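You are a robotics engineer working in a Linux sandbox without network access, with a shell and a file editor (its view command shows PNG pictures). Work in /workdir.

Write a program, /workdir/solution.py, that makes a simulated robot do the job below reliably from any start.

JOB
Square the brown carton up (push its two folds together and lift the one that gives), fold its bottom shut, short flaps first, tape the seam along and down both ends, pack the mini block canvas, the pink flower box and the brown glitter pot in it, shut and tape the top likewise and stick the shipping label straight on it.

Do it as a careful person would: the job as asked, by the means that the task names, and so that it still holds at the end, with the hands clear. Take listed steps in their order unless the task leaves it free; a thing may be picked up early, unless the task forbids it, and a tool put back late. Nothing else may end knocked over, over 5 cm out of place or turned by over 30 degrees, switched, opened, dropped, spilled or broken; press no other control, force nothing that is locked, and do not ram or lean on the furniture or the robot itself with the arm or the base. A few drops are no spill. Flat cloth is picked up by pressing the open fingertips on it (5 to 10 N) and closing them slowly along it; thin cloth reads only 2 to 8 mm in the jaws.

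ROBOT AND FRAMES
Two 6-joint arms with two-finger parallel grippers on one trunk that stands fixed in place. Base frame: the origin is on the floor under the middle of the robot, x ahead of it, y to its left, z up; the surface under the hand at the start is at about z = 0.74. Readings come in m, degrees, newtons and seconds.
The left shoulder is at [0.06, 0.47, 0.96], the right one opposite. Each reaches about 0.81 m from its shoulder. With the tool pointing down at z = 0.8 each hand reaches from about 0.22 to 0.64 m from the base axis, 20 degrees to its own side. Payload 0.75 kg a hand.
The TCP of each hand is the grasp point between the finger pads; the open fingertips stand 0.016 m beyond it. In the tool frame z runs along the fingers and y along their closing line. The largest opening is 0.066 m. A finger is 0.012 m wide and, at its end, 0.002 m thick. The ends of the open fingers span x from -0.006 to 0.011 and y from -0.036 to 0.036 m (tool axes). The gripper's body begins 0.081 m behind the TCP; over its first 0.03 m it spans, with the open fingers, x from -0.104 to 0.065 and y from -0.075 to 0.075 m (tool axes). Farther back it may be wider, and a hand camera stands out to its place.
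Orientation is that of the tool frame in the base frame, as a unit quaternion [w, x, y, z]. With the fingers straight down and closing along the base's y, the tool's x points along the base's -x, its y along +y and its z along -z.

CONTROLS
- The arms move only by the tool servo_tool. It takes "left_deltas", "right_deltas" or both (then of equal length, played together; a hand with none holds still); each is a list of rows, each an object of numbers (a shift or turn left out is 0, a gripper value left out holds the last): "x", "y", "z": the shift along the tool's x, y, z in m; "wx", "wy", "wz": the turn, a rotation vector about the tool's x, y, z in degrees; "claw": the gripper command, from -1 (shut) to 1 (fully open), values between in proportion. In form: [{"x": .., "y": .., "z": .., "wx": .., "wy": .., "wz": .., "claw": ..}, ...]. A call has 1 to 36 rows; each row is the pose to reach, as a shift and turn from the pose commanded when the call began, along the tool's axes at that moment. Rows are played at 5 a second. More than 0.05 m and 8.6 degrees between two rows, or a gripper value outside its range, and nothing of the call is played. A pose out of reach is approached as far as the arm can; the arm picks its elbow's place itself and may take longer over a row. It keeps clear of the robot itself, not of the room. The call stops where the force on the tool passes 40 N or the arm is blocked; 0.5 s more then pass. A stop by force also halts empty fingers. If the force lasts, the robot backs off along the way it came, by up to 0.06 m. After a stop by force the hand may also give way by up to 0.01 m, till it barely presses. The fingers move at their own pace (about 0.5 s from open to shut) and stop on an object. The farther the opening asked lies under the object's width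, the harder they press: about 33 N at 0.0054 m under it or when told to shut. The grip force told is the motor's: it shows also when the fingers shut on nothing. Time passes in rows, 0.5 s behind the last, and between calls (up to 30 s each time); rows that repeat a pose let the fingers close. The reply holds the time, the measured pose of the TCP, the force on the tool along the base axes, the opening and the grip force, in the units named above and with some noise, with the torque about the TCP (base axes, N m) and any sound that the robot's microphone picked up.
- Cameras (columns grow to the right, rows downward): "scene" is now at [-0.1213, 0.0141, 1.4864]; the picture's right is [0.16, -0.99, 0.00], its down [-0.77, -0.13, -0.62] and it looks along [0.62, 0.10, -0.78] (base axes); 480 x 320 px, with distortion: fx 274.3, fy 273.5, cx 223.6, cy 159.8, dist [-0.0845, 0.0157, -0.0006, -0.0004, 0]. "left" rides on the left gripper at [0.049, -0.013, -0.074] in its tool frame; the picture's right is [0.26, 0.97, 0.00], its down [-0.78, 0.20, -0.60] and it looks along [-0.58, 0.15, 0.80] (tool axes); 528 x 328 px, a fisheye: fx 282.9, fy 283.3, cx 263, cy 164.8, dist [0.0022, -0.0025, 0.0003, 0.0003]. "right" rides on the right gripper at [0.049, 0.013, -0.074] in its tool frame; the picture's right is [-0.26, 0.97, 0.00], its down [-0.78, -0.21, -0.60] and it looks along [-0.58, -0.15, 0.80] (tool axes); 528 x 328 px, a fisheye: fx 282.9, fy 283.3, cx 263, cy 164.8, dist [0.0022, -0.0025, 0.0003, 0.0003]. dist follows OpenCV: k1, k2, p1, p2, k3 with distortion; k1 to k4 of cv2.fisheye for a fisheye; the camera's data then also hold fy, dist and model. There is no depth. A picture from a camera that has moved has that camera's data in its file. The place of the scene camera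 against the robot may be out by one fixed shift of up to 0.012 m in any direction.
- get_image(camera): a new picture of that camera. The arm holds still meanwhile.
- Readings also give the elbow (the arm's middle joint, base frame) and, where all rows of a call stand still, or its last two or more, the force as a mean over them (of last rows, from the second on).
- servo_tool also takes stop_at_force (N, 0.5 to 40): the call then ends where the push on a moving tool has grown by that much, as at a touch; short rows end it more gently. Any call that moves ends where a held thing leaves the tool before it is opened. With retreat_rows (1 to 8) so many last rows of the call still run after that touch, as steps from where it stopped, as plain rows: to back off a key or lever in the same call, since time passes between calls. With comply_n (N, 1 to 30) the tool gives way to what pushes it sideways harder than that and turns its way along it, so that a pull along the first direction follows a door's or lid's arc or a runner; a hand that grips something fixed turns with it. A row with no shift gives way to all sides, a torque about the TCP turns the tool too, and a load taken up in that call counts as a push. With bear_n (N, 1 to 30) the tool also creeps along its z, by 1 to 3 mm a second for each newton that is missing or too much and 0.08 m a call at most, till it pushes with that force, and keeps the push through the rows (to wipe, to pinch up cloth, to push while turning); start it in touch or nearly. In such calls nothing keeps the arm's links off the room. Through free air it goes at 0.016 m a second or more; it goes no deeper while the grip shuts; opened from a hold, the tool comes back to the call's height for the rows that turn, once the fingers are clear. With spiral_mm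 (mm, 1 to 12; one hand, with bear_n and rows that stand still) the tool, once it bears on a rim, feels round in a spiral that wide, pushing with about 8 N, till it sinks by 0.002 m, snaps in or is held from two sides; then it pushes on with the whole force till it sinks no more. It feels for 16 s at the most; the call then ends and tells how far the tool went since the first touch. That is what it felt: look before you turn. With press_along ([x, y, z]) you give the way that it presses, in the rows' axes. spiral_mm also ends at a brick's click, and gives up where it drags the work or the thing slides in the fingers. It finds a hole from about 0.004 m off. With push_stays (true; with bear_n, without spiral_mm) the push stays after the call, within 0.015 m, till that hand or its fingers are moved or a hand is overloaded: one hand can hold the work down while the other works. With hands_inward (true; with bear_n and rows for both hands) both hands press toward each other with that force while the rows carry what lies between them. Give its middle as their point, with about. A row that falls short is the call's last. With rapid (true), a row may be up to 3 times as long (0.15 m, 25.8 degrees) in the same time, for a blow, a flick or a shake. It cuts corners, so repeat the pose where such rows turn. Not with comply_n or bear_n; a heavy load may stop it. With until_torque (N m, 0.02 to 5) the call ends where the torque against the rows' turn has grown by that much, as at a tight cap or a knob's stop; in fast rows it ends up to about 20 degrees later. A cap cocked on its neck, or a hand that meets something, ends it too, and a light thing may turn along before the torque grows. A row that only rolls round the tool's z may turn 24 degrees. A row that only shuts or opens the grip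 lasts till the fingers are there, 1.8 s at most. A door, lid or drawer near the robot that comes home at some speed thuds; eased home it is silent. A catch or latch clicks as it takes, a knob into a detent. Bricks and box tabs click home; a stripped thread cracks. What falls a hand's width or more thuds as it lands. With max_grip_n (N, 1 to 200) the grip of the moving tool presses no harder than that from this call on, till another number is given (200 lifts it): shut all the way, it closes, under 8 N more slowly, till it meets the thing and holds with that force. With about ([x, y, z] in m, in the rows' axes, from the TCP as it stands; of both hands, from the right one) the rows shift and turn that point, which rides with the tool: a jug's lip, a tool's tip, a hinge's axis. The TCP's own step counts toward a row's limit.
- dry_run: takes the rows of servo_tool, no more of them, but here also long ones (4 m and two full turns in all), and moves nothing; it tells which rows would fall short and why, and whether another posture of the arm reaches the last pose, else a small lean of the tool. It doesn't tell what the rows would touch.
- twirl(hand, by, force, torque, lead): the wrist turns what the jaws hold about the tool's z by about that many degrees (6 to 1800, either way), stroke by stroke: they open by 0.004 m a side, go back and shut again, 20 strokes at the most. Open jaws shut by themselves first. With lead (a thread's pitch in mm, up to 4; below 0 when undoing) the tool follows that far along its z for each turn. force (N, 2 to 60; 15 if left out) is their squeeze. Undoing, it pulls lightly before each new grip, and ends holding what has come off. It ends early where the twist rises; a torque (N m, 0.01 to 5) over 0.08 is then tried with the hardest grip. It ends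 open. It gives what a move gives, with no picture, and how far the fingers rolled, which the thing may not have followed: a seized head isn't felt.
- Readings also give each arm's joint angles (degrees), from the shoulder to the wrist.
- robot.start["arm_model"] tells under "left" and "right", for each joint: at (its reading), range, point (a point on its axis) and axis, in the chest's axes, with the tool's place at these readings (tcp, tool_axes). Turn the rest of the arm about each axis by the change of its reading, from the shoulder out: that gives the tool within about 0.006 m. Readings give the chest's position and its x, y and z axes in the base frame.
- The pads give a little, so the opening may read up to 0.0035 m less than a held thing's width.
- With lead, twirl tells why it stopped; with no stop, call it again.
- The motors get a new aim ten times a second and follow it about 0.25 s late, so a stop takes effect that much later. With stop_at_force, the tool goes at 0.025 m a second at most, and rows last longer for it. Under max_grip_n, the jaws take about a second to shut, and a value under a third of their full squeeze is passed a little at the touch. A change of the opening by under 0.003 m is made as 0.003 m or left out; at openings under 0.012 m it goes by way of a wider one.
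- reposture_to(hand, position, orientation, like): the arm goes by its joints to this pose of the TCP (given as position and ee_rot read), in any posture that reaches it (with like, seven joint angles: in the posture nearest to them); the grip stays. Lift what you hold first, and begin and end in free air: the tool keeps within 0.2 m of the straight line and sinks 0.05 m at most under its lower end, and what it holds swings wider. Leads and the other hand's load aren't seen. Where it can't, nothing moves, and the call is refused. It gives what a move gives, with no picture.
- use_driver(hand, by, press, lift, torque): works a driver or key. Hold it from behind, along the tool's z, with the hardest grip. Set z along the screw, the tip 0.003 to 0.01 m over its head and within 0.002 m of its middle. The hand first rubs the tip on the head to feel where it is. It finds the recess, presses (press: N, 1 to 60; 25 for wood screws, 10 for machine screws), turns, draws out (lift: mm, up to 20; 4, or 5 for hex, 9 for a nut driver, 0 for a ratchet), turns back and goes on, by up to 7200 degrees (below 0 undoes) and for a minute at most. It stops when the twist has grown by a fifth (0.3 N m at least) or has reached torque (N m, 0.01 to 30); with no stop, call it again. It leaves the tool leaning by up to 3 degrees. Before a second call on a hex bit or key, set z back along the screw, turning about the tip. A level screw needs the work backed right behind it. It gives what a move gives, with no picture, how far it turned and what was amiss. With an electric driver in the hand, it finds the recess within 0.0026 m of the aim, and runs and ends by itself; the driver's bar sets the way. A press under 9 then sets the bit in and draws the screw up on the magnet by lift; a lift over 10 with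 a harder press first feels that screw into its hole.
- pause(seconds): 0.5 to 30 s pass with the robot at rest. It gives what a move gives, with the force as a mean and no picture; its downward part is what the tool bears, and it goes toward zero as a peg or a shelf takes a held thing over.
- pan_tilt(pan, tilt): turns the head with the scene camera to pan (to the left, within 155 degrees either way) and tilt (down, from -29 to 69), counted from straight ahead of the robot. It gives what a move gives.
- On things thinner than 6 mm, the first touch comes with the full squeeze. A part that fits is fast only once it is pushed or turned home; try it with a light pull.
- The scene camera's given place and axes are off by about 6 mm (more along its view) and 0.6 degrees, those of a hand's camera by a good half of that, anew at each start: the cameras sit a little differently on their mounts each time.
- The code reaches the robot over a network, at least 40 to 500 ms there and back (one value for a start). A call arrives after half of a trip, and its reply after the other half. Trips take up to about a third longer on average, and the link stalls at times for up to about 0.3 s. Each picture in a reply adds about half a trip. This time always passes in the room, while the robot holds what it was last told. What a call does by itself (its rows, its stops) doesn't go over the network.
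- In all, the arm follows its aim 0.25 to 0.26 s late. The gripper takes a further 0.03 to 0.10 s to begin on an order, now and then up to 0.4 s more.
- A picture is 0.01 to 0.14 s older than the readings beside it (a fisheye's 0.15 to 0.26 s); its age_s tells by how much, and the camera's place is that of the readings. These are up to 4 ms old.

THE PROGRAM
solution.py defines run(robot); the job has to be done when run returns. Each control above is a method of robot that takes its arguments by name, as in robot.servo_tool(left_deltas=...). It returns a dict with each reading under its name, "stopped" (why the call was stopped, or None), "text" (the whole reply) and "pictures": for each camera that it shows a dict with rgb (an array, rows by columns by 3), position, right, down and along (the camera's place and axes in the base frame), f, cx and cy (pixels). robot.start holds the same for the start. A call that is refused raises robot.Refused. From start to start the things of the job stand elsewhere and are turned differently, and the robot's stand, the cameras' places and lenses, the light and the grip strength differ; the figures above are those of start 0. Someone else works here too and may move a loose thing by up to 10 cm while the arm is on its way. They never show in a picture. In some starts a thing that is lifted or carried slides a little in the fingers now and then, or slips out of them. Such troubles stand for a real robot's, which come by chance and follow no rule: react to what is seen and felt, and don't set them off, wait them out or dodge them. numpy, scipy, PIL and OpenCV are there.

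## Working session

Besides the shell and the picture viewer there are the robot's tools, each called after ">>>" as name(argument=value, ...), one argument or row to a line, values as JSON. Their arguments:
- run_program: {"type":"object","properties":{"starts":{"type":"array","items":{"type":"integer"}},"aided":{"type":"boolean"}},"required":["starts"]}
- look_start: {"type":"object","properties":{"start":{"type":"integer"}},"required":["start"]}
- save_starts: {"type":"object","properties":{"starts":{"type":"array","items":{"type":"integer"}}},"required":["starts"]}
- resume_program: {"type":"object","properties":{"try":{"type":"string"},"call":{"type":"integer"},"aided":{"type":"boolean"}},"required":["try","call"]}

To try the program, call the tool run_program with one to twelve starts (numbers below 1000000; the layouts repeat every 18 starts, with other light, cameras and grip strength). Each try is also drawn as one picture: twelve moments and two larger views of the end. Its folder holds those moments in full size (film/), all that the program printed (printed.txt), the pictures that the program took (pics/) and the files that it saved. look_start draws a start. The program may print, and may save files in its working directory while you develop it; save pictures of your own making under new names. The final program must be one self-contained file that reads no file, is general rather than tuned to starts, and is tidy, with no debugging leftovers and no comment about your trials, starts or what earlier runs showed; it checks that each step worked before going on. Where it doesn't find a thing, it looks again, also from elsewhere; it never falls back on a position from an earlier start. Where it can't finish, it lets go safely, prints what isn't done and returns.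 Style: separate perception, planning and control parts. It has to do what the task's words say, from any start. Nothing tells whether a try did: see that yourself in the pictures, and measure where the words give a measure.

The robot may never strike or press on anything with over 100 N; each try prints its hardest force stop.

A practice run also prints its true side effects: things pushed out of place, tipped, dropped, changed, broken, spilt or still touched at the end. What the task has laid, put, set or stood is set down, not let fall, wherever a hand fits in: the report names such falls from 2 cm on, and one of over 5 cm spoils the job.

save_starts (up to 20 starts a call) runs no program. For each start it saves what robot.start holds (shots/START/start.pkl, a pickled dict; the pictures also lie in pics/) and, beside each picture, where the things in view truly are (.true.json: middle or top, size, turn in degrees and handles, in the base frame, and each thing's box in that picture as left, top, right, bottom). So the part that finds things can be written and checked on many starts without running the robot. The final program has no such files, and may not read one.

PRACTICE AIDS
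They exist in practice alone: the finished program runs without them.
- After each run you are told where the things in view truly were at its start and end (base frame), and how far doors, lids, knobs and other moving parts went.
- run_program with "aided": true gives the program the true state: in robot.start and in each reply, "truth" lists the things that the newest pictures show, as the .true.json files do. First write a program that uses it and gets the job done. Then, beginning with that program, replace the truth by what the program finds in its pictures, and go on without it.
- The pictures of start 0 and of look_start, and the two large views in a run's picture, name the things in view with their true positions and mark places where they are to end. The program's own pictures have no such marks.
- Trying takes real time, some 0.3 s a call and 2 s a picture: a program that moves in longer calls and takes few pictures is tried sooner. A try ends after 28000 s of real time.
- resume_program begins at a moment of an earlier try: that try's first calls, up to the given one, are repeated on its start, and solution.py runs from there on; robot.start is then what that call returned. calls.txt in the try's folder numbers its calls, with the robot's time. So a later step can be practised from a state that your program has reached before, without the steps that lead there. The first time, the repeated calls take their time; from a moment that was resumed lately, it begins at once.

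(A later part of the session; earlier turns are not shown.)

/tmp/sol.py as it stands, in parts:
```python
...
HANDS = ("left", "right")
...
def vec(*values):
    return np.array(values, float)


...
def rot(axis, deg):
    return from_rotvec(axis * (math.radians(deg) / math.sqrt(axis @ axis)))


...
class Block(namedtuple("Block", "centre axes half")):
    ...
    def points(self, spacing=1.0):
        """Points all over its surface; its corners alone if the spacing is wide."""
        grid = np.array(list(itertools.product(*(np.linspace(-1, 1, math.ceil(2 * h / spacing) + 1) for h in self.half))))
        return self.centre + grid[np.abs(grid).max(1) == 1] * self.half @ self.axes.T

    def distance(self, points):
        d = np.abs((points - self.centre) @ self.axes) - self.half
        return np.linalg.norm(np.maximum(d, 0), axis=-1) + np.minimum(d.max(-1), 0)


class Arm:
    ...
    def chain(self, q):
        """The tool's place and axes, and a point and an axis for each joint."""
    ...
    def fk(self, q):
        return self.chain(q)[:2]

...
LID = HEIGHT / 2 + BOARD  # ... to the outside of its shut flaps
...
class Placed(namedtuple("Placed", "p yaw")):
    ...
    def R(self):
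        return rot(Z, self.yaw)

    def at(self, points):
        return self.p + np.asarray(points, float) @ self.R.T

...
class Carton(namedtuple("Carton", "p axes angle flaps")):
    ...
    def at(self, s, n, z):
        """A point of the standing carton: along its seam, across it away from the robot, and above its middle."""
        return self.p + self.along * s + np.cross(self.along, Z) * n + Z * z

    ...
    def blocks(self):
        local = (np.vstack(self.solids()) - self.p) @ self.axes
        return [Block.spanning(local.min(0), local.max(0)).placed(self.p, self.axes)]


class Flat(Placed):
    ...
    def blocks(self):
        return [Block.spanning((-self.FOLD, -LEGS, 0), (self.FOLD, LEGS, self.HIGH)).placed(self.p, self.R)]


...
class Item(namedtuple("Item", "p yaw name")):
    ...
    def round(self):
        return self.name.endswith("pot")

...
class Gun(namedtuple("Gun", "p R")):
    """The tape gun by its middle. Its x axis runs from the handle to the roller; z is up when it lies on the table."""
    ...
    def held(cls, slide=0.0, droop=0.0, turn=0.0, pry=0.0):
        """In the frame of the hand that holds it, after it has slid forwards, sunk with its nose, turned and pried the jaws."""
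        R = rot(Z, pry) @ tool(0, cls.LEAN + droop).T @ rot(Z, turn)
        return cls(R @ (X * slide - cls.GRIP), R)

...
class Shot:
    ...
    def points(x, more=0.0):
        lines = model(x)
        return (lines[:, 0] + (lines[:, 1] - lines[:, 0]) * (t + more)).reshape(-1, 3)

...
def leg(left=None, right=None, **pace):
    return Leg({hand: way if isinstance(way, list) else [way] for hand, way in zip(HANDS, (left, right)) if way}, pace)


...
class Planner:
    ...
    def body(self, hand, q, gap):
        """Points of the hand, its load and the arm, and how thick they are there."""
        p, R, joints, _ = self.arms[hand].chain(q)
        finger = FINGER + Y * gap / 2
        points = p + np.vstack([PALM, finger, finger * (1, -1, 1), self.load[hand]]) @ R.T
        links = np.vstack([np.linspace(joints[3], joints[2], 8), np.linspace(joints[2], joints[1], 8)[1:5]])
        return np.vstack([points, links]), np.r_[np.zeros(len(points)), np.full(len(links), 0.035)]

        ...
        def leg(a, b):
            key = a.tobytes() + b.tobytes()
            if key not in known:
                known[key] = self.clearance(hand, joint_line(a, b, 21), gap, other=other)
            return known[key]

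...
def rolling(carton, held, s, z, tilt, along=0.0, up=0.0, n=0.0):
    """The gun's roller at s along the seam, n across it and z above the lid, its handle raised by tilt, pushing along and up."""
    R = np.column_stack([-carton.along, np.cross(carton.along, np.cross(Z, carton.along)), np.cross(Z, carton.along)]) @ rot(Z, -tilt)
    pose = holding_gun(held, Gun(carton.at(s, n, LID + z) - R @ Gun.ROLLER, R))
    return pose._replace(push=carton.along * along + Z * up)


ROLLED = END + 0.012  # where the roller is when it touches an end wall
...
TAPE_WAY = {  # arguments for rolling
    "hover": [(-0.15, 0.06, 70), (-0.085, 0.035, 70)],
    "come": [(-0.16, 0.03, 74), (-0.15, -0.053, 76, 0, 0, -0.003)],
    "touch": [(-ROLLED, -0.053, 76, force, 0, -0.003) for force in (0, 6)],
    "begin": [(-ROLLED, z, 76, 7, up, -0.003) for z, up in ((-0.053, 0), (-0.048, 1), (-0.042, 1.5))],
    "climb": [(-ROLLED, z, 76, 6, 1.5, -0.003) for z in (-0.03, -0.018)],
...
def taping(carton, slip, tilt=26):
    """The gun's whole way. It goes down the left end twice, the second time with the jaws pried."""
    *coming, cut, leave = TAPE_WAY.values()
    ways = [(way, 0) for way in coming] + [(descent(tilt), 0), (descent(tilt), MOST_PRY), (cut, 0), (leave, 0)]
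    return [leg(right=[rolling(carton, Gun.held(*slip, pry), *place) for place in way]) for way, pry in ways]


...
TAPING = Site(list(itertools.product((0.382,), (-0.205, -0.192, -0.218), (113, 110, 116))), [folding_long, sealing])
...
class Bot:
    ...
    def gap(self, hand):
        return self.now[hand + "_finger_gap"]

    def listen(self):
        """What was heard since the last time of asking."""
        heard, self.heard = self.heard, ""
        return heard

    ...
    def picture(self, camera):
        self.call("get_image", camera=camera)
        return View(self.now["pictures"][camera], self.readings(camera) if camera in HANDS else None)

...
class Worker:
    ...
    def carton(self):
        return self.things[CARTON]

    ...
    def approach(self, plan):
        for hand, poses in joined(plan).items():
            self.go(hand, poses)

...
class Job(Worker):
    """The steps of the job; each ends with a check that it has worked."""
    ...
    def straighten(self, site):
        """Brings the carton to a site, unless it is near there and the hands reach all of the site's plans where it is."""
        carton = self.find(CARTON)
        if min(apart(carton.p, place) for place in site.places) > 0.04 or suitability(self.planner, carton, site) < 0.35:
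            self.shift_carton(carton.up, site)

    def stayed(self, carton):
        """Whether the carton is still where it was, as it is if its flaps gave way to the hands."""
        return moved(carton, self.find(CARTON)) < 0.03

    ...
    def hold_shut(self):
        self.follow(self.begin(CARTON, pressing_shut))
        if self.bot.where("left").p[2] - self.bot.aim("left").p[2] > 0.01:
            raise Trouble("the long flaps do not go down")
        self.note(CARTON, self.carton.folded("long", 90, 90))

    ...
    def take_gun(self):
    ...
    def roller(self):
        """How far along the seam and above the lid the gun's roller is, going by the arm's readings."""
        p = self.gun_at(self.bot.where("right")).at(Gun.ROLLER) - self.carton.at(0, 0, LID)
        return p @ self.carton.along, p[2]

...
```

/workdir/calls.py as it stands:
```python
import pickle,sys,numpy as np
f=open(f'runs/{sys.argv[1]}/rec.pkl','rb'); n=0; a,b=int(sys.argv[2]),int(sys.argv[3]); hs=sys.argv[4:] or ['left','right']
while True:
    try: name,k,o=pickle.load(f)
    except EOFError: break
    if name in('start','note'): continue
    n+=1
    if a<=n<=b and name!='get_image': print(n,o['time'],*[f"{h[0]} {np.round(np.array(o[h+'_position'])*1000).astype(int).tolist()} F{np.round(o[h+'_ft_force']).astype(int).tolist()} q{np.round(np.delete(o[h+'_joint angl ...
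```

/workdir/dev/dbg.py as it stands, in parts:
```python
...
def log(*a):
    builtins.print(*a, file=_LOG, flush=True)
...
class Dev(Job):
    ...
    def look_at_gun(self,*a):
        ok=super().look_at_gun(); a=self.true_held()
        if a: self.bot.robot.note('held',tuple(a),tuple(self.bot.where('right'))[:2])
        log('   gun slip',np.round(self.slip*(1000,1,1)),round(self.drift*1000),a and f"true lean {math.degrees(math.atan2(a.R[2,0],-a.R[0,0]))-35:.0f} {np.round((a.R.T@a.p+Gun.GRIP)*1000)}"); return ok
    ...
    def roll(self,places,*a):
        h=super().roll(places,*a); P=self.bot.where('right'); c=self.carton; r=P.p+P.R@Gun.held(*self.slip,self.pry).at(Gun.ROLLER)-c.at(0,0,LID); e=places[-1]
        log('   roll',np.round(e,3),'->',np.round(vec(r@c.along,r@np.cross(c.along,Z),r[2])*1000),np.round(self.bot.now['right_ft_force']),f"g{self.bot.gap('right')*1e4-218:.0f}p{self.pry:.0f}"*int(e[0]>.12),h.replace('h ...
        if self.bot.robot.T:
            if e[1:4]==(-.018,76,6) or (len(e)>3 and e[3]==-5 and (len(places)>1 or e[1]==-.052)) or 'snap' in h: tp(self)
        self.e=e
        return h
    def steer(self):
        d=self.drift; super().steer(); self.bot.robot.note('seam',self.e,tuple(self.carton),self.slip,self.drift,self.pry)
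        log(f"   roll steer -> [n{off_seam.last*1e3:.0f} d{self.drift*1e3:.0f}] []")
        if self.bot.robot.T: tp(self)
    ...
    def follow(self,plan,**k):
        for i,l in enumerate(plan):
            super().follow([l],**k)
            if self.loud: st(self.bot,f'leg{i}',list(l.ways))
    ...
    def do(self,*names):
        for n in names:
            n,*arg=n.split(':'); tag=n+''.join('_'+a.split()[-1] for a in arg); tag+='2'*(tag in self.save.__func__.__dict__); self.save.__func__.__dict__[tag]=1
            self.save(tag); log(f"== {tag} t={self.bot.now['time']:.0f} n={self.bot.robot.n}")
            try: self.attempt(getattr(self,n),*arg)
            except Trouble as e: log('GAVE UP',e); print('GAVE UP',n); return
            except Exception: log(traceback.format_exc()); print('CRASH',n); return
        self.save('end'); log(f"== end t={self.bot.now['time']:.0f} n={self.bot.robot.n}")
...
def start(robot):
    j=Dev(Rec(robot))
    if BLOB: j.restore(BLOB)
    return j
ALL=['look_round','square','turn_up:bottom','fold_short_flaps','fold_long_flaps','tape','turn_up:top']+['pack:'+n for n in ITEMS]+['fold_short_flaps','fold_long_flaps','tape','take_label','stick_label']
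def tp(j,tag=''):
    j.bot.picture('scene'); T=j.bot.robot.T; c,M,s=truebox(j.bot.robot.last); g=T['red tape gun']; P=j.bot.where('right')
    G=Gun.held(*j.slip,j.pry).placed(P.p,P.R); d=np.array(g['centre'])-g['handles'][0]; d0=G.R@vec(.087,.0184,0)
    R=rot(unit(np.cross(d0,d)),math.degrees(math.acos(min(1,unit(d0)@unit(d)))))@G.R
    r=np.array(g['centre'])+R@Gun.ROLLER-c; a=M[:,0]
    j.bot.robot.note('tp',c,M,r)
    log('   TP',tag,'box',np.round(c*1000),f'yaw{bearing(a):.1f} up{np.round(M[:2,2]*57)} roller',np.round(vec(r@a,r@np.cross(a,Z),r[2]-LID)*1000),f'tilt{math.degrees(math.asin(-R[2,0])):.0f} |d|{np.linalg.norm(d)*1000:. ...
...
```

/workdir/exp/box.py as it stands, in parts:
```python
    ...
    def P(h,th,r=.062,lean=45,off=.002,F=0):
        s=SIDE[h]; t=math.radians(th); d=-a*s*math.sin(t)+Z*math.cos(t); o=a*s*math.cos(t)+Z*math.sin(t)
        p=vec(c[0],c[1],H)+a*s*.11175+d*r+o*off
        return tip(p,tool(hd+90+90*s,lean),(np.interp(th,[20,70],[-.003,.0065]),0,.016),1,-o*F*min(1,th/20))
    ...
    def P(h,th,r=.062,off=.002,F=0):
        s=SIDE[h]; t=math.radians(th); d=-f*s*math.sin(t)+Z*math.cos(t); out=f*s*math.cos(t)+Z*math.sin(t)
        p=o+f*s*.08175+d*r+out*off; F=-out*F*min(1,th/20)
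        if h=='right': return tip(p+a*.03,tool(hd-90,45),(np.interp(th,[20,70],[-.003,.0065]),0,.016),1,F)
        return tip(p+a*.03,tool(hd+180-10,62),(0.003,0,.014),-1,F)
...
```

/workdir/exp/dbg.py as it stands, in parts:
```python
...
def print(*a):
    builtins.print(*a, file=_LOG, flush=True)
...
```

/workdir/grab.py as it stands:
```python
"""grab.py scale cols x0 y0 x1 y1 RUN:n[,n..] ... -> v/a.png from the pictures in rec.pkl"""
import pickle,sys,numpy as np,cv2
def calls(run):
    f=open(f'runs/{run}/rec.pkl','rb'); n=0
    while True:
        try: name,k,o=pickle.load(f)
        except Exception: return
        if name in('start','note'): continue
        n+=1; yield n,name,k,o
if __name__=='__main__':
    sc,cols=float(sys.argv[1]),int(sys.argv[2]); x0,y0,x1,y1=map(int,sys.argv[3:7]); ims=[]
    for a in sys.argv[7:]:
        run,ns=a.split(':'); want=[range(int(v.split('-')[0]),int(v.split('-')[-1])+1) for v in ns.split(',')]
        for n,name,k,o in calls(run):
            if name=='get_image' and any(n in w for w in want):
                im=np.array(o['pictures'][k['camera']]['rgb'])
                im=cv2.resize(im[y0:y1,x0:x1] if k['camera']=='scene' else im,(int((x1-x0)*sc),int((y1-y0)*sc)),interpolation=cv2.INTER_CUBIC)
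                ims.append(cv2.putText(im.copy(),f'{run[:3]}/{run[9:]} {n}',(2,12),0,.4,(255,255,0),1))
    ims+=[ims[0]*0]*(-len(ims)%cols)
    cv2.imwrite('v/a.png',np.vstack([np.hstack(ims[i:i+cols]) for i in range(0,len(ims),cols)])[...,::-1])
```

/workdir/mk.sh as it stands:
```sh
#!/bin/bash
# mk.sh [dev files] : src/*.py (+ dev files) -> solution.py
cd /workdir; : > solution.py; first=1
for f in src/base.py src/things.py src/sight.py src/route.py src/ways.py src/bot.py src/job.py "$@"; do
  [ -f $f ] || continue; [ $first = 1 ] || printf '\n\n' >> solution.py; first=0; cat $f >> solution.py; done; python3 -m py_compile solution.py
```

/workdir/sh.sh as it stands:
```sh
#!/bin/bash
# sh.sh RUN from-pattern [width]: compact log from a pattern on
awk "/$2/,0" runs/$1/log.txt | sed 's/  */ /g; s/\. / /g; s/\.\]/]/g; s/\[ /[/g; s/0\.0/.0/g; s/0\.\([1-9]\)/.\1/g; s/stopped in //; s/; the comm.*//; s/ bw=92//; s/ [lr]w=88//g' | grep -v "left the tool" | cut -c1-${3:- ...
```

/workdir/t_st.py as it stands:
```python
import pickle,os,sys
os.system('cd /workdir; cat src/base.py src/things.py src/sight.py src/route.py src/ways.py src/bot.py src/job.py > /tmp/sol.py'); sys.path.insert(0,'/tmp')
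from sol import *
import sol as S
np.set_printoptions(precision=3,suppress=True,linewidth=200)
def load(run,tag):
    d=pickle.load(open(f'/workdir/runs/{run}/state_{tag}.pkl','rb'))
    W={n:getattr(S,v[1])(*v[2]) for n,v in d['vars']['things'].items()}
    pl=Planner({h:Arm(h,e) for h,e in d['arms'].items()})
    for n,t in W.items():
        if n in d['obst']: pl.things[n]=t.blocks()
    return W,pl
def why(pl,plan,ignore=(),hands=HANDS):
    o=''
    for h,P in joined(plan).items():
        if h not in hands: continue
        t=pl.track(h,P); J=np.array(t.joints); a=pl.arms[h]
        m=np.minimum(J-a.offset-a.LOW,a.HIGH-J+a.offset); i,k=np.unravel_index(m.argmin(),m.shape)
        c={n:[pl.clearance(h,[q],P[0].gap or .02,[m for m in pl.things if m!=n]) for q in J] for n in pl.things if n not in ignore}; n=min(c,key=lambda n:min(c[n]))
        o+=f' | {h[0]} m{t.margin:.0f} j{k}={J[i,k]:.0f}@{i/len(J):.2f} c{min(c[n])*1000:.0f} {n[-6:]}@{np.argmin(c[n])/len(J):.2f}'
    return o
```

View /workdir/v/a.png

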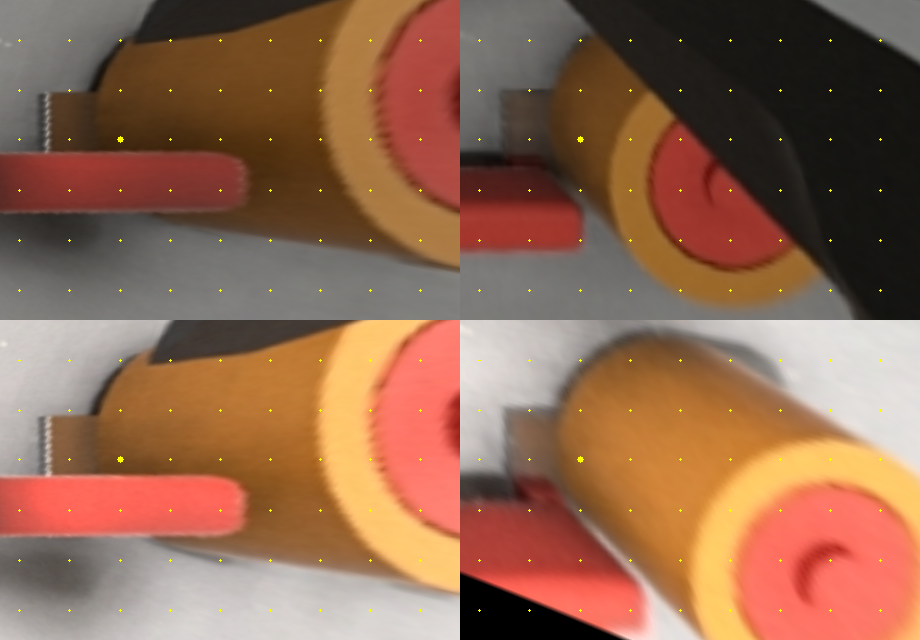

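```bash
cd /workdir && cp dev/x.py dev/x_all.py && cat > dev/x.py <<'E'
TRIES=3
def probe(j):
    j.straighten(TAPING); j.hold_shut(); j.take_gun(); j.stayed(j.carton)
    j.approach(taping(j.carton,j.slip)); j.pry=j.drift=0.0
    j.roll(TAPE_WAY["hover"],0.015); j.look_at_gun(); j.steer()
    def go(s,z,tilt,f,n,tw,step=.006):
        c=j.carton._replace(p=j.carton.at(0,-j.drift,0)); P=rolling(c,Gun.held(*j.slip),s,z,tilt,f,0,n); o=c.at(s,n,LID+z); R=rot(Z,tw)
        j.bot.listen(); Job.follow(j,[leg(right=P._replace(p=o+R@(P.p-o),R=R@P.R),step=step,turn=4,hold=2)]); return j.bot.listen()
    for z,tilt,n,tw in ((-53,76,-3,0),(-53,76,-3,6),(-53,76,-3,-6),(-53,76,-11,0),(-53,76,5,0),(-53,84,-3,0),(-53,68,-3,0),(-43,76,-3,0),(-53,76,-3,0)):
        o=f'  PR z{z} t{tilt} n{n} w{tw}:'; z/=1e3; n/=1e3
        try:
            go(-.16,.03,tilt,0,n,tw,.015); go(-.15,z,tilt,0,n,tw,.015); h=''
            for more,f in ((0,0),(0,2),(0,4),(0,6),(.004,7),(.008,7)):
                h=go(-ROLLED+more,z,tilt,f,n,tw); o+=f" {-j.roller()[0]*1e3:.0f}g{j.bot.gap('right')*1e4-218:.0f}"+'r'*('rip' in h)
                if h: break
            j.bot.picture('right'); o+=f' n={j.bot.robot.n}'; log(o); tp(j)
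            go(-.15,z,tilt,0,n,tw,.015); go(-.16,.075,tilt,0,n,tw,.015)
        except Trouble as e: log(o,e)
def run(robot):
    j=start(robot); j.do(*ALL[:5]); probe(j)
E
./mk.sh dev/dbg.py dev/x.py
```

```text
(no output)
```

>>> run_program(
  starts=[26,27,35],
  aided=true,
)

```text
start 26: the program ran to its end; ended at 575 s after 335 calls; force stops 0; side effects: order carton back bottom is still touched; order carton front bottom is still touched; tape gun is still touched; picture: runs/114_start26/film.png
truly, at the start (base frame, m): brown carton middle [0.398, -0.131, 0.742], turned -56.0 degrees; mini block canvas middle [0.378, 0.075, 0.757], turned 105.0 degrees; brown carton inside top [0.357, -0.159, 0.823], turned -56.0 degrees; pink flower box middle [0.366, 0.199, 0.757], turned 122.0 degrees; brown glitter pot middle [0.486, 0.058, 0.76], turned -24.0 degrees; shipping label middle [0.595, 0.144, 0.815], turned -64.0 degrees; brown carton left bottom flap middle [0.305, -0.158, 0.748], turned to 0.0 degrees (shut 90.0, open 0.0); brown carton front bottom flap middle [0.318, -0.185, 0.742], turned to 0.0 degrees (shut 90.0, open 0.0); brown carton left wall middle [0.382, -0.106, 0.748], turned to 2.0 degrees (shut 90.0, open 0.0); brown carton back bottom flap middle [0.407, -0.318, 0.751], turned to 0.0 degrees (shut 90.0, open 0.0); brown carton back wall middle [0.487, -0.264, 0.751], turned to 178.0 degrees (shut 90.0, open 0.0); brown carton left top flap middle [0.458, -0.055, 0.748], turned to 0.0 degrees (shut 90.0, open 0.0); brown carton front top flap middle [0.478, -0.078, 0.742], turned to 0.0 degrees (shut 90.0, open 0.0); brown carton back top flap middle [0.567, -0.211, 0.751], turned to 0.0 degrees (shut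 90.0, open 0.0); red tape gun middle [0.478, -0.475, 0.769], turned 7.0 degrees; carton leaflet middle [0.77, -0.189, 0.873], turned -90.0 degrees
truly, at the end (base frame, m): brown carton middle [0.33, -0.218, 0.876], turned -66.0 degrees; mini block canvas middle [0.46, 0.25, 0.757], turned 31.0 degrees; brown carton inside top [0.405, -0.185, 0.926], turned -66.0 degrees; pink flower box middle [0.366, 0.199, 0.757], turned 122.0 degrees; brown glitter pot middle [0.341, 0.286, 0.76], turned -86.0 degrees; shipping label middle [0.595, 0.144, 0.815], turned -64.0 degrees; brown carton left bottom flap middle [0.376, -0.123, 0.923], turned to 97.0 degrees (shut 90.0, open 0.0); brown carton front bottom flap middle [0.367, -0.202, 0.932], turned to 90.5 degrees (shut 90.0, open 0.0); brown carton back bottom flap middle [0.445, -0.175, 0.932], turned to 90.5 degrees (shut 90.0, open 0.0); brown carton left wall middle [0.361, -0.086, 0.876], turned to 87.6 degrees (shut 90.0, open 0.0); red tape gun middle [0.465, -0.353, 1.138], turned -59.0 degrees; brown carton back wall middle [0.482, -0.158, 0.876], turned to 92.4 degrees (shut 90.0, open 0.0); brown carton right bottom flap middle [0.436, -0.253, 0.923], turned to 97.5 degrees (shut 90.0, open 0.0); brown carton left top flap middle [0.361, -0.086, 0.784], turned to -0.0 degrees (shut 90.0, open 0.0); brown carton right wall middle [0.451, -0.291, 0.876], turned to 87.6 degrees (shut 90.0, open 0.0); brown carton front top flap middle [0.33, -0.218, 0.78], turned to -0.1 degrees (shut 90.0, open 0.0)
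truly, parts that move: brown carton left bottom flap turns from 90 (shut) to 0 (open) degrees: 0 at the start, 0 to 167.5 on the way, 97 at the end; brown carton front bottom flap turns from 90 (shut) to 0 (open) degrees: 0 at the start, -0.3 to 90.5 on the way, 90.5 at the end; brown carton left wall turns from 90 (shut) to 0 (open) degrees: 2 at the start, 2 to 135 on the way, 87.6 at the end; brown carton back bottom flap turns from 90 (shut) to 0 (open) degrees: 0 at the start, -0.9 to 90.5 on the way, 90.5 at the end; brown carton back wall turns from 90 (shut) to 0 (open) degrees: 178 at the start, 45 to 178 on the way, 92.4 at the end; brown carton left top flap turns from 90 (shut) to 0 (open) degrees: 0 at the start, 0 to 0 on the way, -0 at the end; brown carton front top flap turns from 90 (shut) to 0 (open) degrees: 0 at the start, -2.8 to 1.3 on the way, -0.1 at the end; brown carton back top flap turns from 90 (shut) to 0 (open) degrees: 0 at the start, -0.2 to 5.9 on the way, 0.9 at the end

start 27: the program ran to its end; ended at 491 s after 291 calls; force stops 0; side effects: tape gun on the floor; order carton back bottom is still touched; order carton front bottom is still touched; picture: runs/114_start27/film.png
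truly, at the start (base frame, m): brown carton middle [0.435, -0.09, 0.742], turned -90.0 degrees; mini block canvas middle [0.35, 0.1, 0.757], turned -87.0 degrees; brown carton inside top [0.385, -0.09, 0.823], turned -90.0 degrees; pink flower box middle [0.408, 0.21, 0.757], turned -159.0 degrees; brown glitter pot middle [0.517, 0.065, 0.76], turned 143.0 degrees; shipping label middle [0.545, 0.175, 0.815], turned -90.0 degrees; brown carton left bottom flap middle [0.343, -0.06, 0.748], turned to 0.0 degrees (shut 90.0, open 0.0); brown carton front bottom flap middle [0.339, -0.09, 0.742], turned to 0.0 degrees (shut 90.0, open 0.0); brown carton back bottom flap middle [0.339, -0.25, 0.751], turned to 0.0 degrees (shut 90.0, open 0.0); brown carton left wall middle [0.435, -0.06, 0.748], turned to 2.0 degrees (shut 90.0, open 0.0); label feeder middle [0.571, 0.175, 0.777], turned -90.0 degrees; brown carton back wall middle [0.435, -0.25, 0.751], turned to 178.0 degrees (shut 90.0, open 0.0); brown carton left top flap middle [0.527, -0.06, 0.748], turned to 0.0 degrees (shut 90.0, open 0.0); brown carton front top flap middle [0.531, -0.09, 0.742], turned to 0.0 degrees (shut 90.0, open 0.0); brown carton back top flap middle [0.531, -0.25, 0.751], turned to 0.0 degrees (shut 90.0, open 0.0)
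truly, at the end (base frame, m): brown carton middle [0.307, -0.237, 0.876], turned -65.0 degrees; mini block canvas middle [0.35, 0.1, 0.757], turned -87.0 degrees; brown carton inside top [0.381, -0.202, 0.926], turned -65.0 degrees; pink flower box middle [0.408, 0.21, 0.757], turned -159.0 degrees; brown glitter pot middle [0.517, 0.065, 0.76], turned 143.0 degrees; shipping label middle [0.545, 0.175, 0.815], turned -90.0 degrees; brown carton left bottom flap middle [0.351, -0.141, 0.923], turned to 96.8 degrees (shut 90.0, open 0.0); brown carton front bottom flap middle [0.344, -0.22, 0.932], turned to 90.4 degrees (shut 90.0, open 0.0); brown carton back bottom flap middle [0.421, -0.191, 0.932], turned to 90.4 degrees (shut 90.0, open 0.0); brown carton left wall middle [0.336, -0.104, 0.876], turned to 87.6 degrees (shut 90.0, open 0.0); brown carton back wall middle [0.458, -0.173, 0.876], turned to 92.4 degrees (shut 90.0, open 0.0); brown carton right bottom flap middle [0.414, -0.269, 0.924], turned to 96.1 degrees (shut 90.0, open 0.0); brown carton left top flap middle [0.336, -0.104, 0.784], turned to -0.0 degrees (shut 90.0, open 0.0); brown carton back top flap middle [0.457, -0.174, 0.78], turned to 1.7 degrees (shut 90.0, open 0.0); brown carton front top flap middle [0.308, -0.237, 0.78], turned to 0.5 degrees (shut 90.0, open 0.0); carton leaflet middle [0.759, -0.17, 0.873], turned -90.0 degrees
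truly, parts that move: brown carton left bottom flap turns from 90 (shut) to 0 (open) degrees: 0 at the start, 0 to 172 on the way, 96.8 at the end; brown carton front bottom flap turns from 90 (shut) to 0 (open) degrees: 0 at the start, -0.6 to 90.5 on the way, 90.4 at the end; brown carton back bottom flap turns from 90 (shut) to 0 (open) degrees: 0 at the start, -0.9 to 90.5 on the way, 90.4 at the end; brown carton left wall turns from 90 (shut) to 0 (open) degrees: 2 at the start, 2 to 135 on the way, 87.6 at the end; brown carton back wall turns from 90 (shut) to 0 (open) degrees: 178 at the start, 45 to 178 on the way, 92.4 at the end; brown carton left top flap turns from 90 (shut) to 0 (open) degrees: 0 at the start, 0 to 0 on the way, -0 at the end; brown carton front top flap turns from 90 (shut) to 0 (open) degrees: 0 at the start, -0.2 to 1.6 on the way, 0.5 at the end; brown carton back top flap turns from 90 (shut) to 0 (open) degrees: 0 at the start, -0.1 to 2.3 on the way, 1.7 at the end

start 35: the program ran to its end; ended at 490 s after 285 calls; force stops 0; side effects: order carton back bottom is still touched; order carton front bottom is still touched; tape gun is still touched; picture: runs/114_start35/film.png
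truly, at the start (base frame, m): brown carton middle [0.435, -0.09, 0.742], turned -90.0 degrees; mini block canvas middle [0.448, 0.184, 0.757], turned 164.0 degrees; brown carton inside top [0.385, -0.09, 0.823], turned -90.0 degrees; pink flower box middle [0.35, 0.2, 0.757], turned -94.0 degrees; brown glitter pot middle [0.315, 0.11, 0.76], turned 0.0 degrees; shipping label middle [0.545, 0.175, 0.815], turned -90.0 degrees; brown carton left bottom flap middle [0.343, -0.06, 0.748], turned to 0.0 degrees (shut 90.0, open 0.0); brown carton front bottom flap middle [0.339, -0.09, 0.742], turned to 0.0 degrees (shut 90.0, open 0.0); brown carton left wall middle [0.435, -0.06, 0.748], turned to 2.0 degrees (shut 90.0, open 0.0); label feeder middle [0.571, 0.175, 0.777], turned -90.0 degrees; brown carton back bottom flap middle [0.339, -0.25, 0.751], turned to 0.0 degrees (shut 90.0, open 0.0); brown carton back wall middle [0.435, -0.25, 0.751], turned to 178.0 degrees (shut 90.0, open 0.0); brown carton left top flap middle [0.527, -0.06, 0.748], turned to 0.0 degrees (shut 90.0, open 0.0); brown carton front top flap middle [0.531, -0.09, 0.742], turned to 0.0 degrees (shut 90.0, open 0.0); brown carton back top flap middle [0.531, -0.25, 0.751], turned to 0.0 degrees (shut 90.0, open 0.0)
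truly, at the end (base frame, m): brown carton middle [0.332, -0.216, 0.876], turned -66.0 degrees; mini block canvas middle [0.448, 0.184, 0.757], turned 164.0 degrees; brown carton inside top [0.407, -0.182, 0.926], turned -66.0 degrees; pink flower box middle [0.35, 0.2, 0.757], turned -94.0 degrees; brown glitter pot middle [0.315, 0.11, 0.76], turned 0.0 degrees; shipping label middle [0.545, 0.175, 0.815], turned -90.0 degrees; brown carton left bottom flap middle [0.377, -0.121, 0.924], turned to 96.4 degrees (shut 90.0, open 0.0); brown carton front bottom flap middle [0.369, -0.199, 0.932], turned to 90.4 degrees (shut 90.0, open 0.0); red tape gun middle [0.466, -0.355, 1.157], turned -60.0 degrees; brown carton back bottom flap middle [0.447, -0.172, 0.932], turned to 90.5 degrees (shut 90.0, open 0.0); brown carton left wall middle [0.363, -0.083, 0.876], turned to 87.6 degrees (shut 90.0, open 0.0); brown carton back wall middle [0.484, -0.155, 0.876], turned to 92.4 degrees (shut 90.0, open 0.0); brown carton left top flap middle [0.363, -0.083, 0.784], turned to -0.0 degrees (shut 90.0, open 0.0); brown carton right wall middle [0.454, -0.288, 0.876], turned to 87.6 degrees (shut 90.0, open 0.0); brown carton front top flap middle [0.331, -0.216, 0.78], turned to -0.8 degrees (shut 90.0, open 0.0); brown carton back top flap middle [0.483, -0.156, 0.78], turned to 2.2 degrees (shut 90.0, open 0.0)
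truly, parts that move: brown carton left bottom flap turns from 90 (shut) to 0 (open) degrees: 0 at the start, 0 to 164.6 on the way, 96.4 at the end; brown carton front bottom flap turns from 90 (shut) to 0 (open) degrees: 0 at the start, -0.3 to 90.5 on the way, 90.4 at the end; brown carton left wall turns from 90 (shut) to 0 (open) degrees: 2 at the start, 2 to 135 on the way, 87.6 at the end; brown carton back bottom flap turns from 90 (shut) to 0 (open) degrees: 0 at the start, -1.3 to 90.5 on the way, 90.5 at the end; brown carton back wall turns from 90 (shut) to 0 (open) degrees: 178 at the start, 45 to 178 on the way, 92.4 at the end; brown carton left top flap turns from 90 (shut) to 0 (open) degrees: 0 at the start, 0 to 0 on the way, -0 at the end; brown carton front top flap turns from 90 (shut) to 0 (open) degrees: 0 at the start, -2.9 to 1.1 on the way, -0.8 at the end; brown carton back top flap turns from 90 (shut) to 0 (open) degrees: 0 at the start, 0 to 4.3 on the way, 2.2 at the end
```

```bash
cd /workdir && for s in 26 27 35; do ./sh.sh 114_start$s "gun slip" 200 | grep -E "PR|TP|gun slip|steer|STOP" | awk '/TP/{sub(/.*yaw/,"y"); sub(/ \|d.*/,""); sub(/roller /,""); print b, $0; b=""; next}{if(b)print b; b=$0}' | cut -c1-140; tail -1 runs/114_start$s/log.txt | cut -c1-150; done
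```

```text
 gun slip [2 0 1] 0 true lean 1 [11 6 -1]
 gun slip [3 0 -0] 0 true lean 2 [-2 -10 -4]
 roll steer -> [n9 d8] [] y112.8 up[-0 0] [-71 9 39] tilt72
 PR z-53 t76 n-3 w0: 132g0 131g1 128g1 121g6 110g17 108g22 n=263 y113.0 up[-0 0] [-123 -2 -48] tilt72
 PR z-53 t76 n-3 w6: the right hand does not reach [.45 -.33 1.15]
 PR z-53 t76 n-3 w-6: 130g1 130g1 126g1r n=272 y112.9 up[-0 0] [-122 -3 -52] tilt76
 PR z-53 t76 n-11 w0: 128g1 128g1 126g1 121g6 112g13 108g18 n=284 y113.0 up[-0 0] [-125 -11 -52] tilt72
 PR z-53 t76 n5 w0: 131g1 130g1 127g1 120g6 111g17 107g22 n=296 y113.0 up[-0 0] [-125 4 -52] tilt72
 PR z-53 t84 n-3 w0: the right hand does not reach [.47 -.36 1.15]
 PR z-53 t68 n-3 w0: 136g0 134g0 130g0 121g10 114g17 113g18 n=308 y112.7 up[-0 0] [-135 -7 -61] tilt64
 PR z-43 t76 n-3 w0: 128g0 126g0 123g0 116g5 110g10 107g13 n=320 y112.9 up[-0 0] [-126 -4 -58] tilt73
 PR z-53 t76 n-3 w0: 127g0 126g0 124g0 119g1 112g10 108g13 n=332 y112.9 up[-0 0] [-126 -4 -70] tilt74
   TP  box [ 406. -188.  876.] yaw112.9 up[-0.  0.] roller [-126.   -4.  -70.] tilt74 |d|95  
 gun slip [-4 0 1] 0 true lean 2 [-8 -1 -1]
 gun slip [-4 1 -0] 0 true lean 1 [-4 -1 0]
 roll steer -> [n6 d4] [] y114.1 up[-0 0] [-74 9 36] tilt73
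 PR z-53 t76 n-3 w0: 126g1 125g1 123g3 117g6 108g16 104g22 n=225 y114.2 up[-0 0] [-124 0 -52] tilt73
 PR z-53 t76 n-3 w6: the right hand does not reach [.45 -.34 1.14]
 PR z-53 t76 n-11 w0: 124g-218 113g-218 103g-218 90g-218 79g-218 76g-218 n=240 y114.0 up[-0 -0] [-161 -1 31] tilt76
 PR z-53 t76 n5 w0: 125g-218 114g-218 102g-218 90g-218 80g-218 75g-218 n=252 y114.0 up[-0 -0] [-161 -2 31] tilt76
 PR z-53 t84 n-3 w0: the right hand does not reach [.46 -.36 1.14]
 PR z-53 t68 n-3 w0: 126g-218 115g-218 100g-218 89g-218 74g-218 71g-218 n=264 y114.0 up[-0 -0] [-161 -3 31] tilt76
 PR z-43 t76 n-3 w0: 125g-218 115g-218 104g-218 90g-218 82g-218 76g-218 n=276 y114.0 up[-0 -0] [-161 -2 31] tilt76
 PR z-53 t76 n-3 w0: 125g-218 113g-218 100g-218 88g-218 79g-218 76g-218 n=288 y114.0 up[-0 -0] [-161 -2 31] tilt76
   TP  box [ 382. -205.  876.] yaw114.0 up[-0. -0.] roller [-161.   -2.   31.] tilt76 |d|95  
 gun slip [0 0 0] 0 true lean 1 [6 -2 0]
 gun slip [2 1 -1] 0 true lean 1 [1 -1 -5]
 roll steer -> [n4 d0] [] y11.3 up[-0 -0] [-74 5 38] tilt72
 PR z-53 t76 n-3 w0: 126g0 126g0 123g0 118g2r n=207 y11.8 up[-0 0] [-123 1 -50] tilt76
 PR z-53 t76 n-3 w6: 126g0 126g0 125g0 120g2 118g4 108g12 n=219 y112.9 up[-0 0] [-125 -1 -51] tilt73
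 PR z-53 t76 n-3 w-6: 124g0 118g0 118g0 115g0r n=229 y113.0 up[-0 0] [-122 -4 -51] tilt76
 PR z-53 t76 n-11 w0: 124g0 116g0 116g0 115g0r n=239 y113.0 up[-0 0] [-121 -10 -52] tilt76
 PR z-53 t76 n5 w0: 124g0 116g0 116g0 114g0r n=249 y113.0 up[-0 0] [-121 5 -52] tilt76
 PR z-53 t84 n-3 w0: the right hand does not reach [.47 -.35 1.15]
 PR z-53 t68 n-3 w0: 125g0 123g0 122g0 121g0 117g3 115g6 n=261 y113.2 up[-0 0] [-131 -3 -52] tilt65
 PR z-43 t76 n-3 w0: 124g0 116g0 115g0 115g0r n=271 y113.2 up[-0 0] [-121 -4 -43] tilt76
 PR z-53 t76 n-3 w0: 124g0 115g0 115g0 114g0 112g0r n=282 y113.1 up[-0 0] [-120 -2 -53] tilt76
   TP  box [ 408. -185.  876.] yaw113.1 up[-0.  0.] roller [-120.   -2.  -53.] tilt76 |d|94  
```

```bash
cd /workdir && python3 calls.py 114_start27 224 233 right | cut -c1-200; ./sh.sh 114_start27 "PR z-53 t76 n-3 w6" 200 | head -3; grep -c . runs/114_start27/log.txt; grep -n "left the tool" runs/114_start27/log.txt | tail -2 | cut -c1-160; python3 - <<'E'
from grab import calls
for n,name,k,o in calls('114_start27'):
    if 226<=n<=233 and name=='servo_tool': print(n,[l for l in o['text'].splitlines() if l.startswith(('heard','stopped'))])
E
ls runs/114_start27/film
```

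```text
224 399.7 r [434 -296 1066] F[-3 -11 -7] q[30 -19 126 144 -20 32] g24 
227 401.5 r [450 -330 1066] F[8 3 -2] q[23 -18 126 158 -17 12] g22 
228 404.3 r [453 -339 1196] F[-8 -2 -11] q[20 -21 103 174 -41 -6] g22 
229 405.9 r [454 -339 1152] F[0 -1 1] q[24 -20 111 159 -35 12] g22 
230 408.1 r [450 -329 1078] F[0 0 1] q[27 -19 124 141 -23 33] g0 stopped in row 6 (righ heard: thud, thud
231 409.5 r [450 -329 1079] F[1 0 2] q[27 -19 124 141 -23 33] g0 
232 411.4 r [446 -343 1157] F[2 2 -5] q[20 -23 112 172 -33 -4] g0 
233 413.6 r [443 -331 1074] F[0 -1 4] q[23 -21 126 161 -18 9] g0 
 PR z-53 t76 n-3 w6: the right hand does not reach [.45 -.34 1.14]
 PR z-53 t76 n-11 w0: 124g-218 113g-218 103g-218 90g-218 79g-218 76g-218 n=240
 TP box [382 -205 876] yaw114.0 up[-0 -0] roller [-161 -1 31] tilt76 |d|95 
92
80:   !! call 230 STOP stopped in row 6 (right hand): the held thing left the tool; the commanded pose is now the measured one
81:  PR z-53 t76 n-3 w-6: a hand was stopped (stopped in row 6 (right hand): the held thing left the tool; the commanded pose is now the measured one)
227 []
228 []
229 []
230 ['heard: thud, thud', 'stopped in row 6 (right hand): the held thing left the tool; the commanded pose is now the measured one']
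231 []
232 []
233 []
00_0s.png
01_89s.png
02_115s.png
03_190s.png
04_243s.png
05_289s.png
06_321s.png
07_358s.png
08_378s.png
09_400s.png
10_438s.png
11_491s.png
```

```bash
cd /workdir; cp dev/x_all.py dev/x.py; python3 calls.py 113_start26 851 864 right | cut -c1-140; python3 calls.py 113_start26 855 857 left | cut -c1-100;  sed -n 1,60p runs/113_start26/log.txt | sed -n 24,50p | sed 's/  */ /g' | cut -c1-110; python3 calls.py 113_start26 122 130 left | cut -c1-100
```

```text
851 1472.5 r [319 77 924] F[-3 2 0] q[83 62 38 -70 90 -162] g26 
853 1474.4 r [329 60 939] F[-1 25 -8] q[81 55 48 -68 87 -156] g27 
854 1476.5 r [335 41 956] F[1 26 -8] q[80 46 60 -66 81 -148] g27  heard: snap
856 1478.8 r [320 63 962] F[-2 -16 -5] q[81 47 55 -62 80 -130] g23 stopped in row 9 (righ
857 1479.9 r [319 64 964] F[-3 -18 -4] q[81 47 55 -62 80 -130] g23 
858 1482.5 r [319 64 964] F[-3 -18 -4] q[81 47 55 -62 80 -130] g23 
859 1487.2 r [319 64 964] F[-3 -18 -4] q[81 47 55 -62 80 -130] g23 
860 1491.5 r [471 -290 1117] F[15 10 1] q[35 7 75 -27 84 -75] g22 
861 1495.3 r [352 -510 1125] F[0 0 2] q[-8 -27 107 1 76 -7] g22 
862 1498.0 r [456 -546 867] F[1 2 0] q[-10 5 135 -51 1 37] g22 
863 1499.6 r [428 -504 818] F[2 1 1] q[-11 11 142 -46 -14 32] g22 
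856 1478.8 l [432 -95 871] F[-10 8 1] q[44 60 47 65 58 -98] g0 stopped in row 9 (righ
857 1479.9 l [427 -96 871] F[7 -7 16] q[44 60 48 64 57 -98] g0 
 see n=88 carton [ 0.416 -0.179] 98 s0.93 err[-4. -5. 0.] -1
 see n=89 canvas [0.458 0.244] -60 s0.80 err[-2. -5. 0.] 0
 see n=90 er box [0.364 0.195] 32 s0.59 err[-2. -4. 0.] 0
 see n=91 er pot [0.338 0.279] -60 s0.80 err[-1. -4. 0.] 0
 choose 1.0 [12, {'left': 0.155, 'right': -0.07500000000000001}] 0s
 see n=92 carton [ 0.416 -0.178] 98 s0.93 err[-4. -5. 0.] -1
 see n=95 carton [ 0.417 -0.179] 98 s0.67 err[-4. -6. 0.] -1
 see n=101 carton [ 0.416 -0.174] 89 s0.93 err[-4. -5. 0.] -0
 see n=102 carton [ 0.416 -0.174] 89 s0.93 err[-4. -5. 0.] -0
 see n=103 canvas [0.458 0.244] -60 s0.81 err[-2. -5. 0.] 0
 see n=104 er box [0.364 0.195] 31 s0.59 err[-2. -4. 0.] -1
 see n=105 er pot [0.338 0.279] -60 s0.79 err[-1. -4. 0.] 0
 choose 0.68 [0.035, array([ 0.4 , -0.06, 0.74])] 1s
 see n=106 carton [ 0.416 -0.174] 89 s0.93 err[-4. -5. 0.] -0
 see n=109 carton [ 0.416 -0.175] 89 s0.87 err[-4. -6. 0.] -0
 lift left 2.0
 lift right 2.4
 sure 0.53 bw=146 lw=34 rw=34
 !! call 128 STOP stopped in row 2 (left hand): the force on the tool passed its limit at 40 N (the readings a
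 recognised n=136 back [ 0.398 -0.186] 90 a78 err[-3. -2. -1.] -1 tilt3 bw=101 lw=79 rw=79
== turn_up_bottom t=239 n=136
 see n=137 carton [ 0.398 -0.186] 90 s0.86 err[-4. -2. -1.] -0 tilt3 bw=101 lw=79 rw=79
 hug bottom suit1.0 1.0 [ 0.385 -0.185] 95 [6, 10] 1s
 see n=138 carton [ 0.398 -0.186] 90 s0.86 err[-4. -2. -1.] -1 tilt3 bw=101 lw=79 rw=79
 see n=143 carton [ 0.398 -0.187] 90 s0.81 err[-4. -3. -0.] -1 tilt3 bw=101 lw=79 rw=79
 recognised n=154 bottom [ 0.387 -0.185] 96 a90 err[-6. -6. -1.] 1 tilt0 bw=89 lw=91 rw=91
== fold_short_flaps t=279 n=154
122 208.9 l [390 39 757] F[-8 9 12] q[45 44 89 43 33 3] g4 
123 210.2 l [390 32 757] F[-8 10 5] q[46 45 88 41 33 6] g4 
124 214.1 l [392 30 758] F[-5 23 4] q[46 45 87 41 33 5] g1 
125 216.2 l [391 31 771] F[7 0 -11] q[46 43 87 39 34 8] g3 
127 220.6 l [371 -41 767] F[1 1 3] q[49 50 88 91 32 -37] g4 
128 221.5 l [366 -34 764] F[-7 8 4] q[48 49 89 92 32 -38] g4 stopped in row 2 (left
129 222.7 l [366 -34 764] F[-7 8 5] q[48 49 89 92 32 -38] g4 
130 225.0 l [366 87 943] F[1 -2 -7] q[40 15 102 44 45 6] g4 
```

```bash
cd /workdir && cat > t_at.py <<'E'
from t_st import *
from grab import calls
run,tag=sys.argv[1:3]; ns=list(map(int,sys.argv[3:])); W,pl=load(run,tag); now={}
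for n,name,k,o in calls(run):
    now.update(o)
    if n in ns:
        B={}
        pl.load['right']=np.vstack([b.points(.02) for b in Gun.held().blocks()])
        for h in HANDS:
            q=vec(*now[h+'_joint angles'])[[0,1,3,4,5,6]]+pl.arms[h].offset; B[h]=pl.body(h,q,.02); B[h+'P']=pl.arms[h].fk(q); B[h+'J']=pl.arms[h].chain(q)[2]
        D=cdist(B['left'][0],B['right'][0])-B['left'][1][:,None]-B['right'][1]; i,j=np.unravel_index(D.argmin(),D.shape)
        loc=lambda h,i:np.round((B[h][0][i]-B[h+'P'][0])@B[h+'P'][1]*1e3)
        print(n,f'hh {D.min()*1e3:.0f}',loc('left',i),loc('right',j),'r elbow,wrist',B['rightJ'][2:4].ravel(),{m[-6:]:round(min((b.distance(B['right'][0])-B['right'][1]).min() for b in pl.things[m])*1e3) for m in pl.things})
E
python3 t_at.py 113_start26 tape2 851 853 854 856; python3 grab.py 2 2 20 40 300 300 113_start26:852,855
```

```text
851 hh 2 [-23. -75. -75.] [-87.  25.  64.] r elbow,wrist [ 0.1   -0.176  1.049  0.139  0.115  0.989] {'table': 94, 'atform': 57, 'carton': -31, 'pe gun': 330, ' label': 212, 'eaflet': 292}
853 hh 4 [-23. -50. -75.] [-77.  25.  79.] r elbow,wrist [ 0.106 -0.191  1.086  0.152  0.096  1.012] {'table': 94, 'atform': 78, 'carton': -42, 'pe gun': 335, ' label': 212, 'eaflet': 287}
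854 hh 4 [ -23.  -75. -100.] [-37.   8.  51.] r elbow,wrist [ 0.108 -0.214  1.13   0.161  0.067  1.041] {'table': 91, 'atform': 100, 'carton': -47, 'pe gun': 332, ' label': 215, 'eaflet': 284}
856 hh 6 [ 23. -75. -75.] [-78.   3.  80.] r elbow,wrist [ 0.103 -0.211  1.126  0.151  0.078  1.058] {'table': 54, 'atform': 92, 'carton': 8, 'pe gun': 343, ' label': 205, 'eaflet': 298}
```

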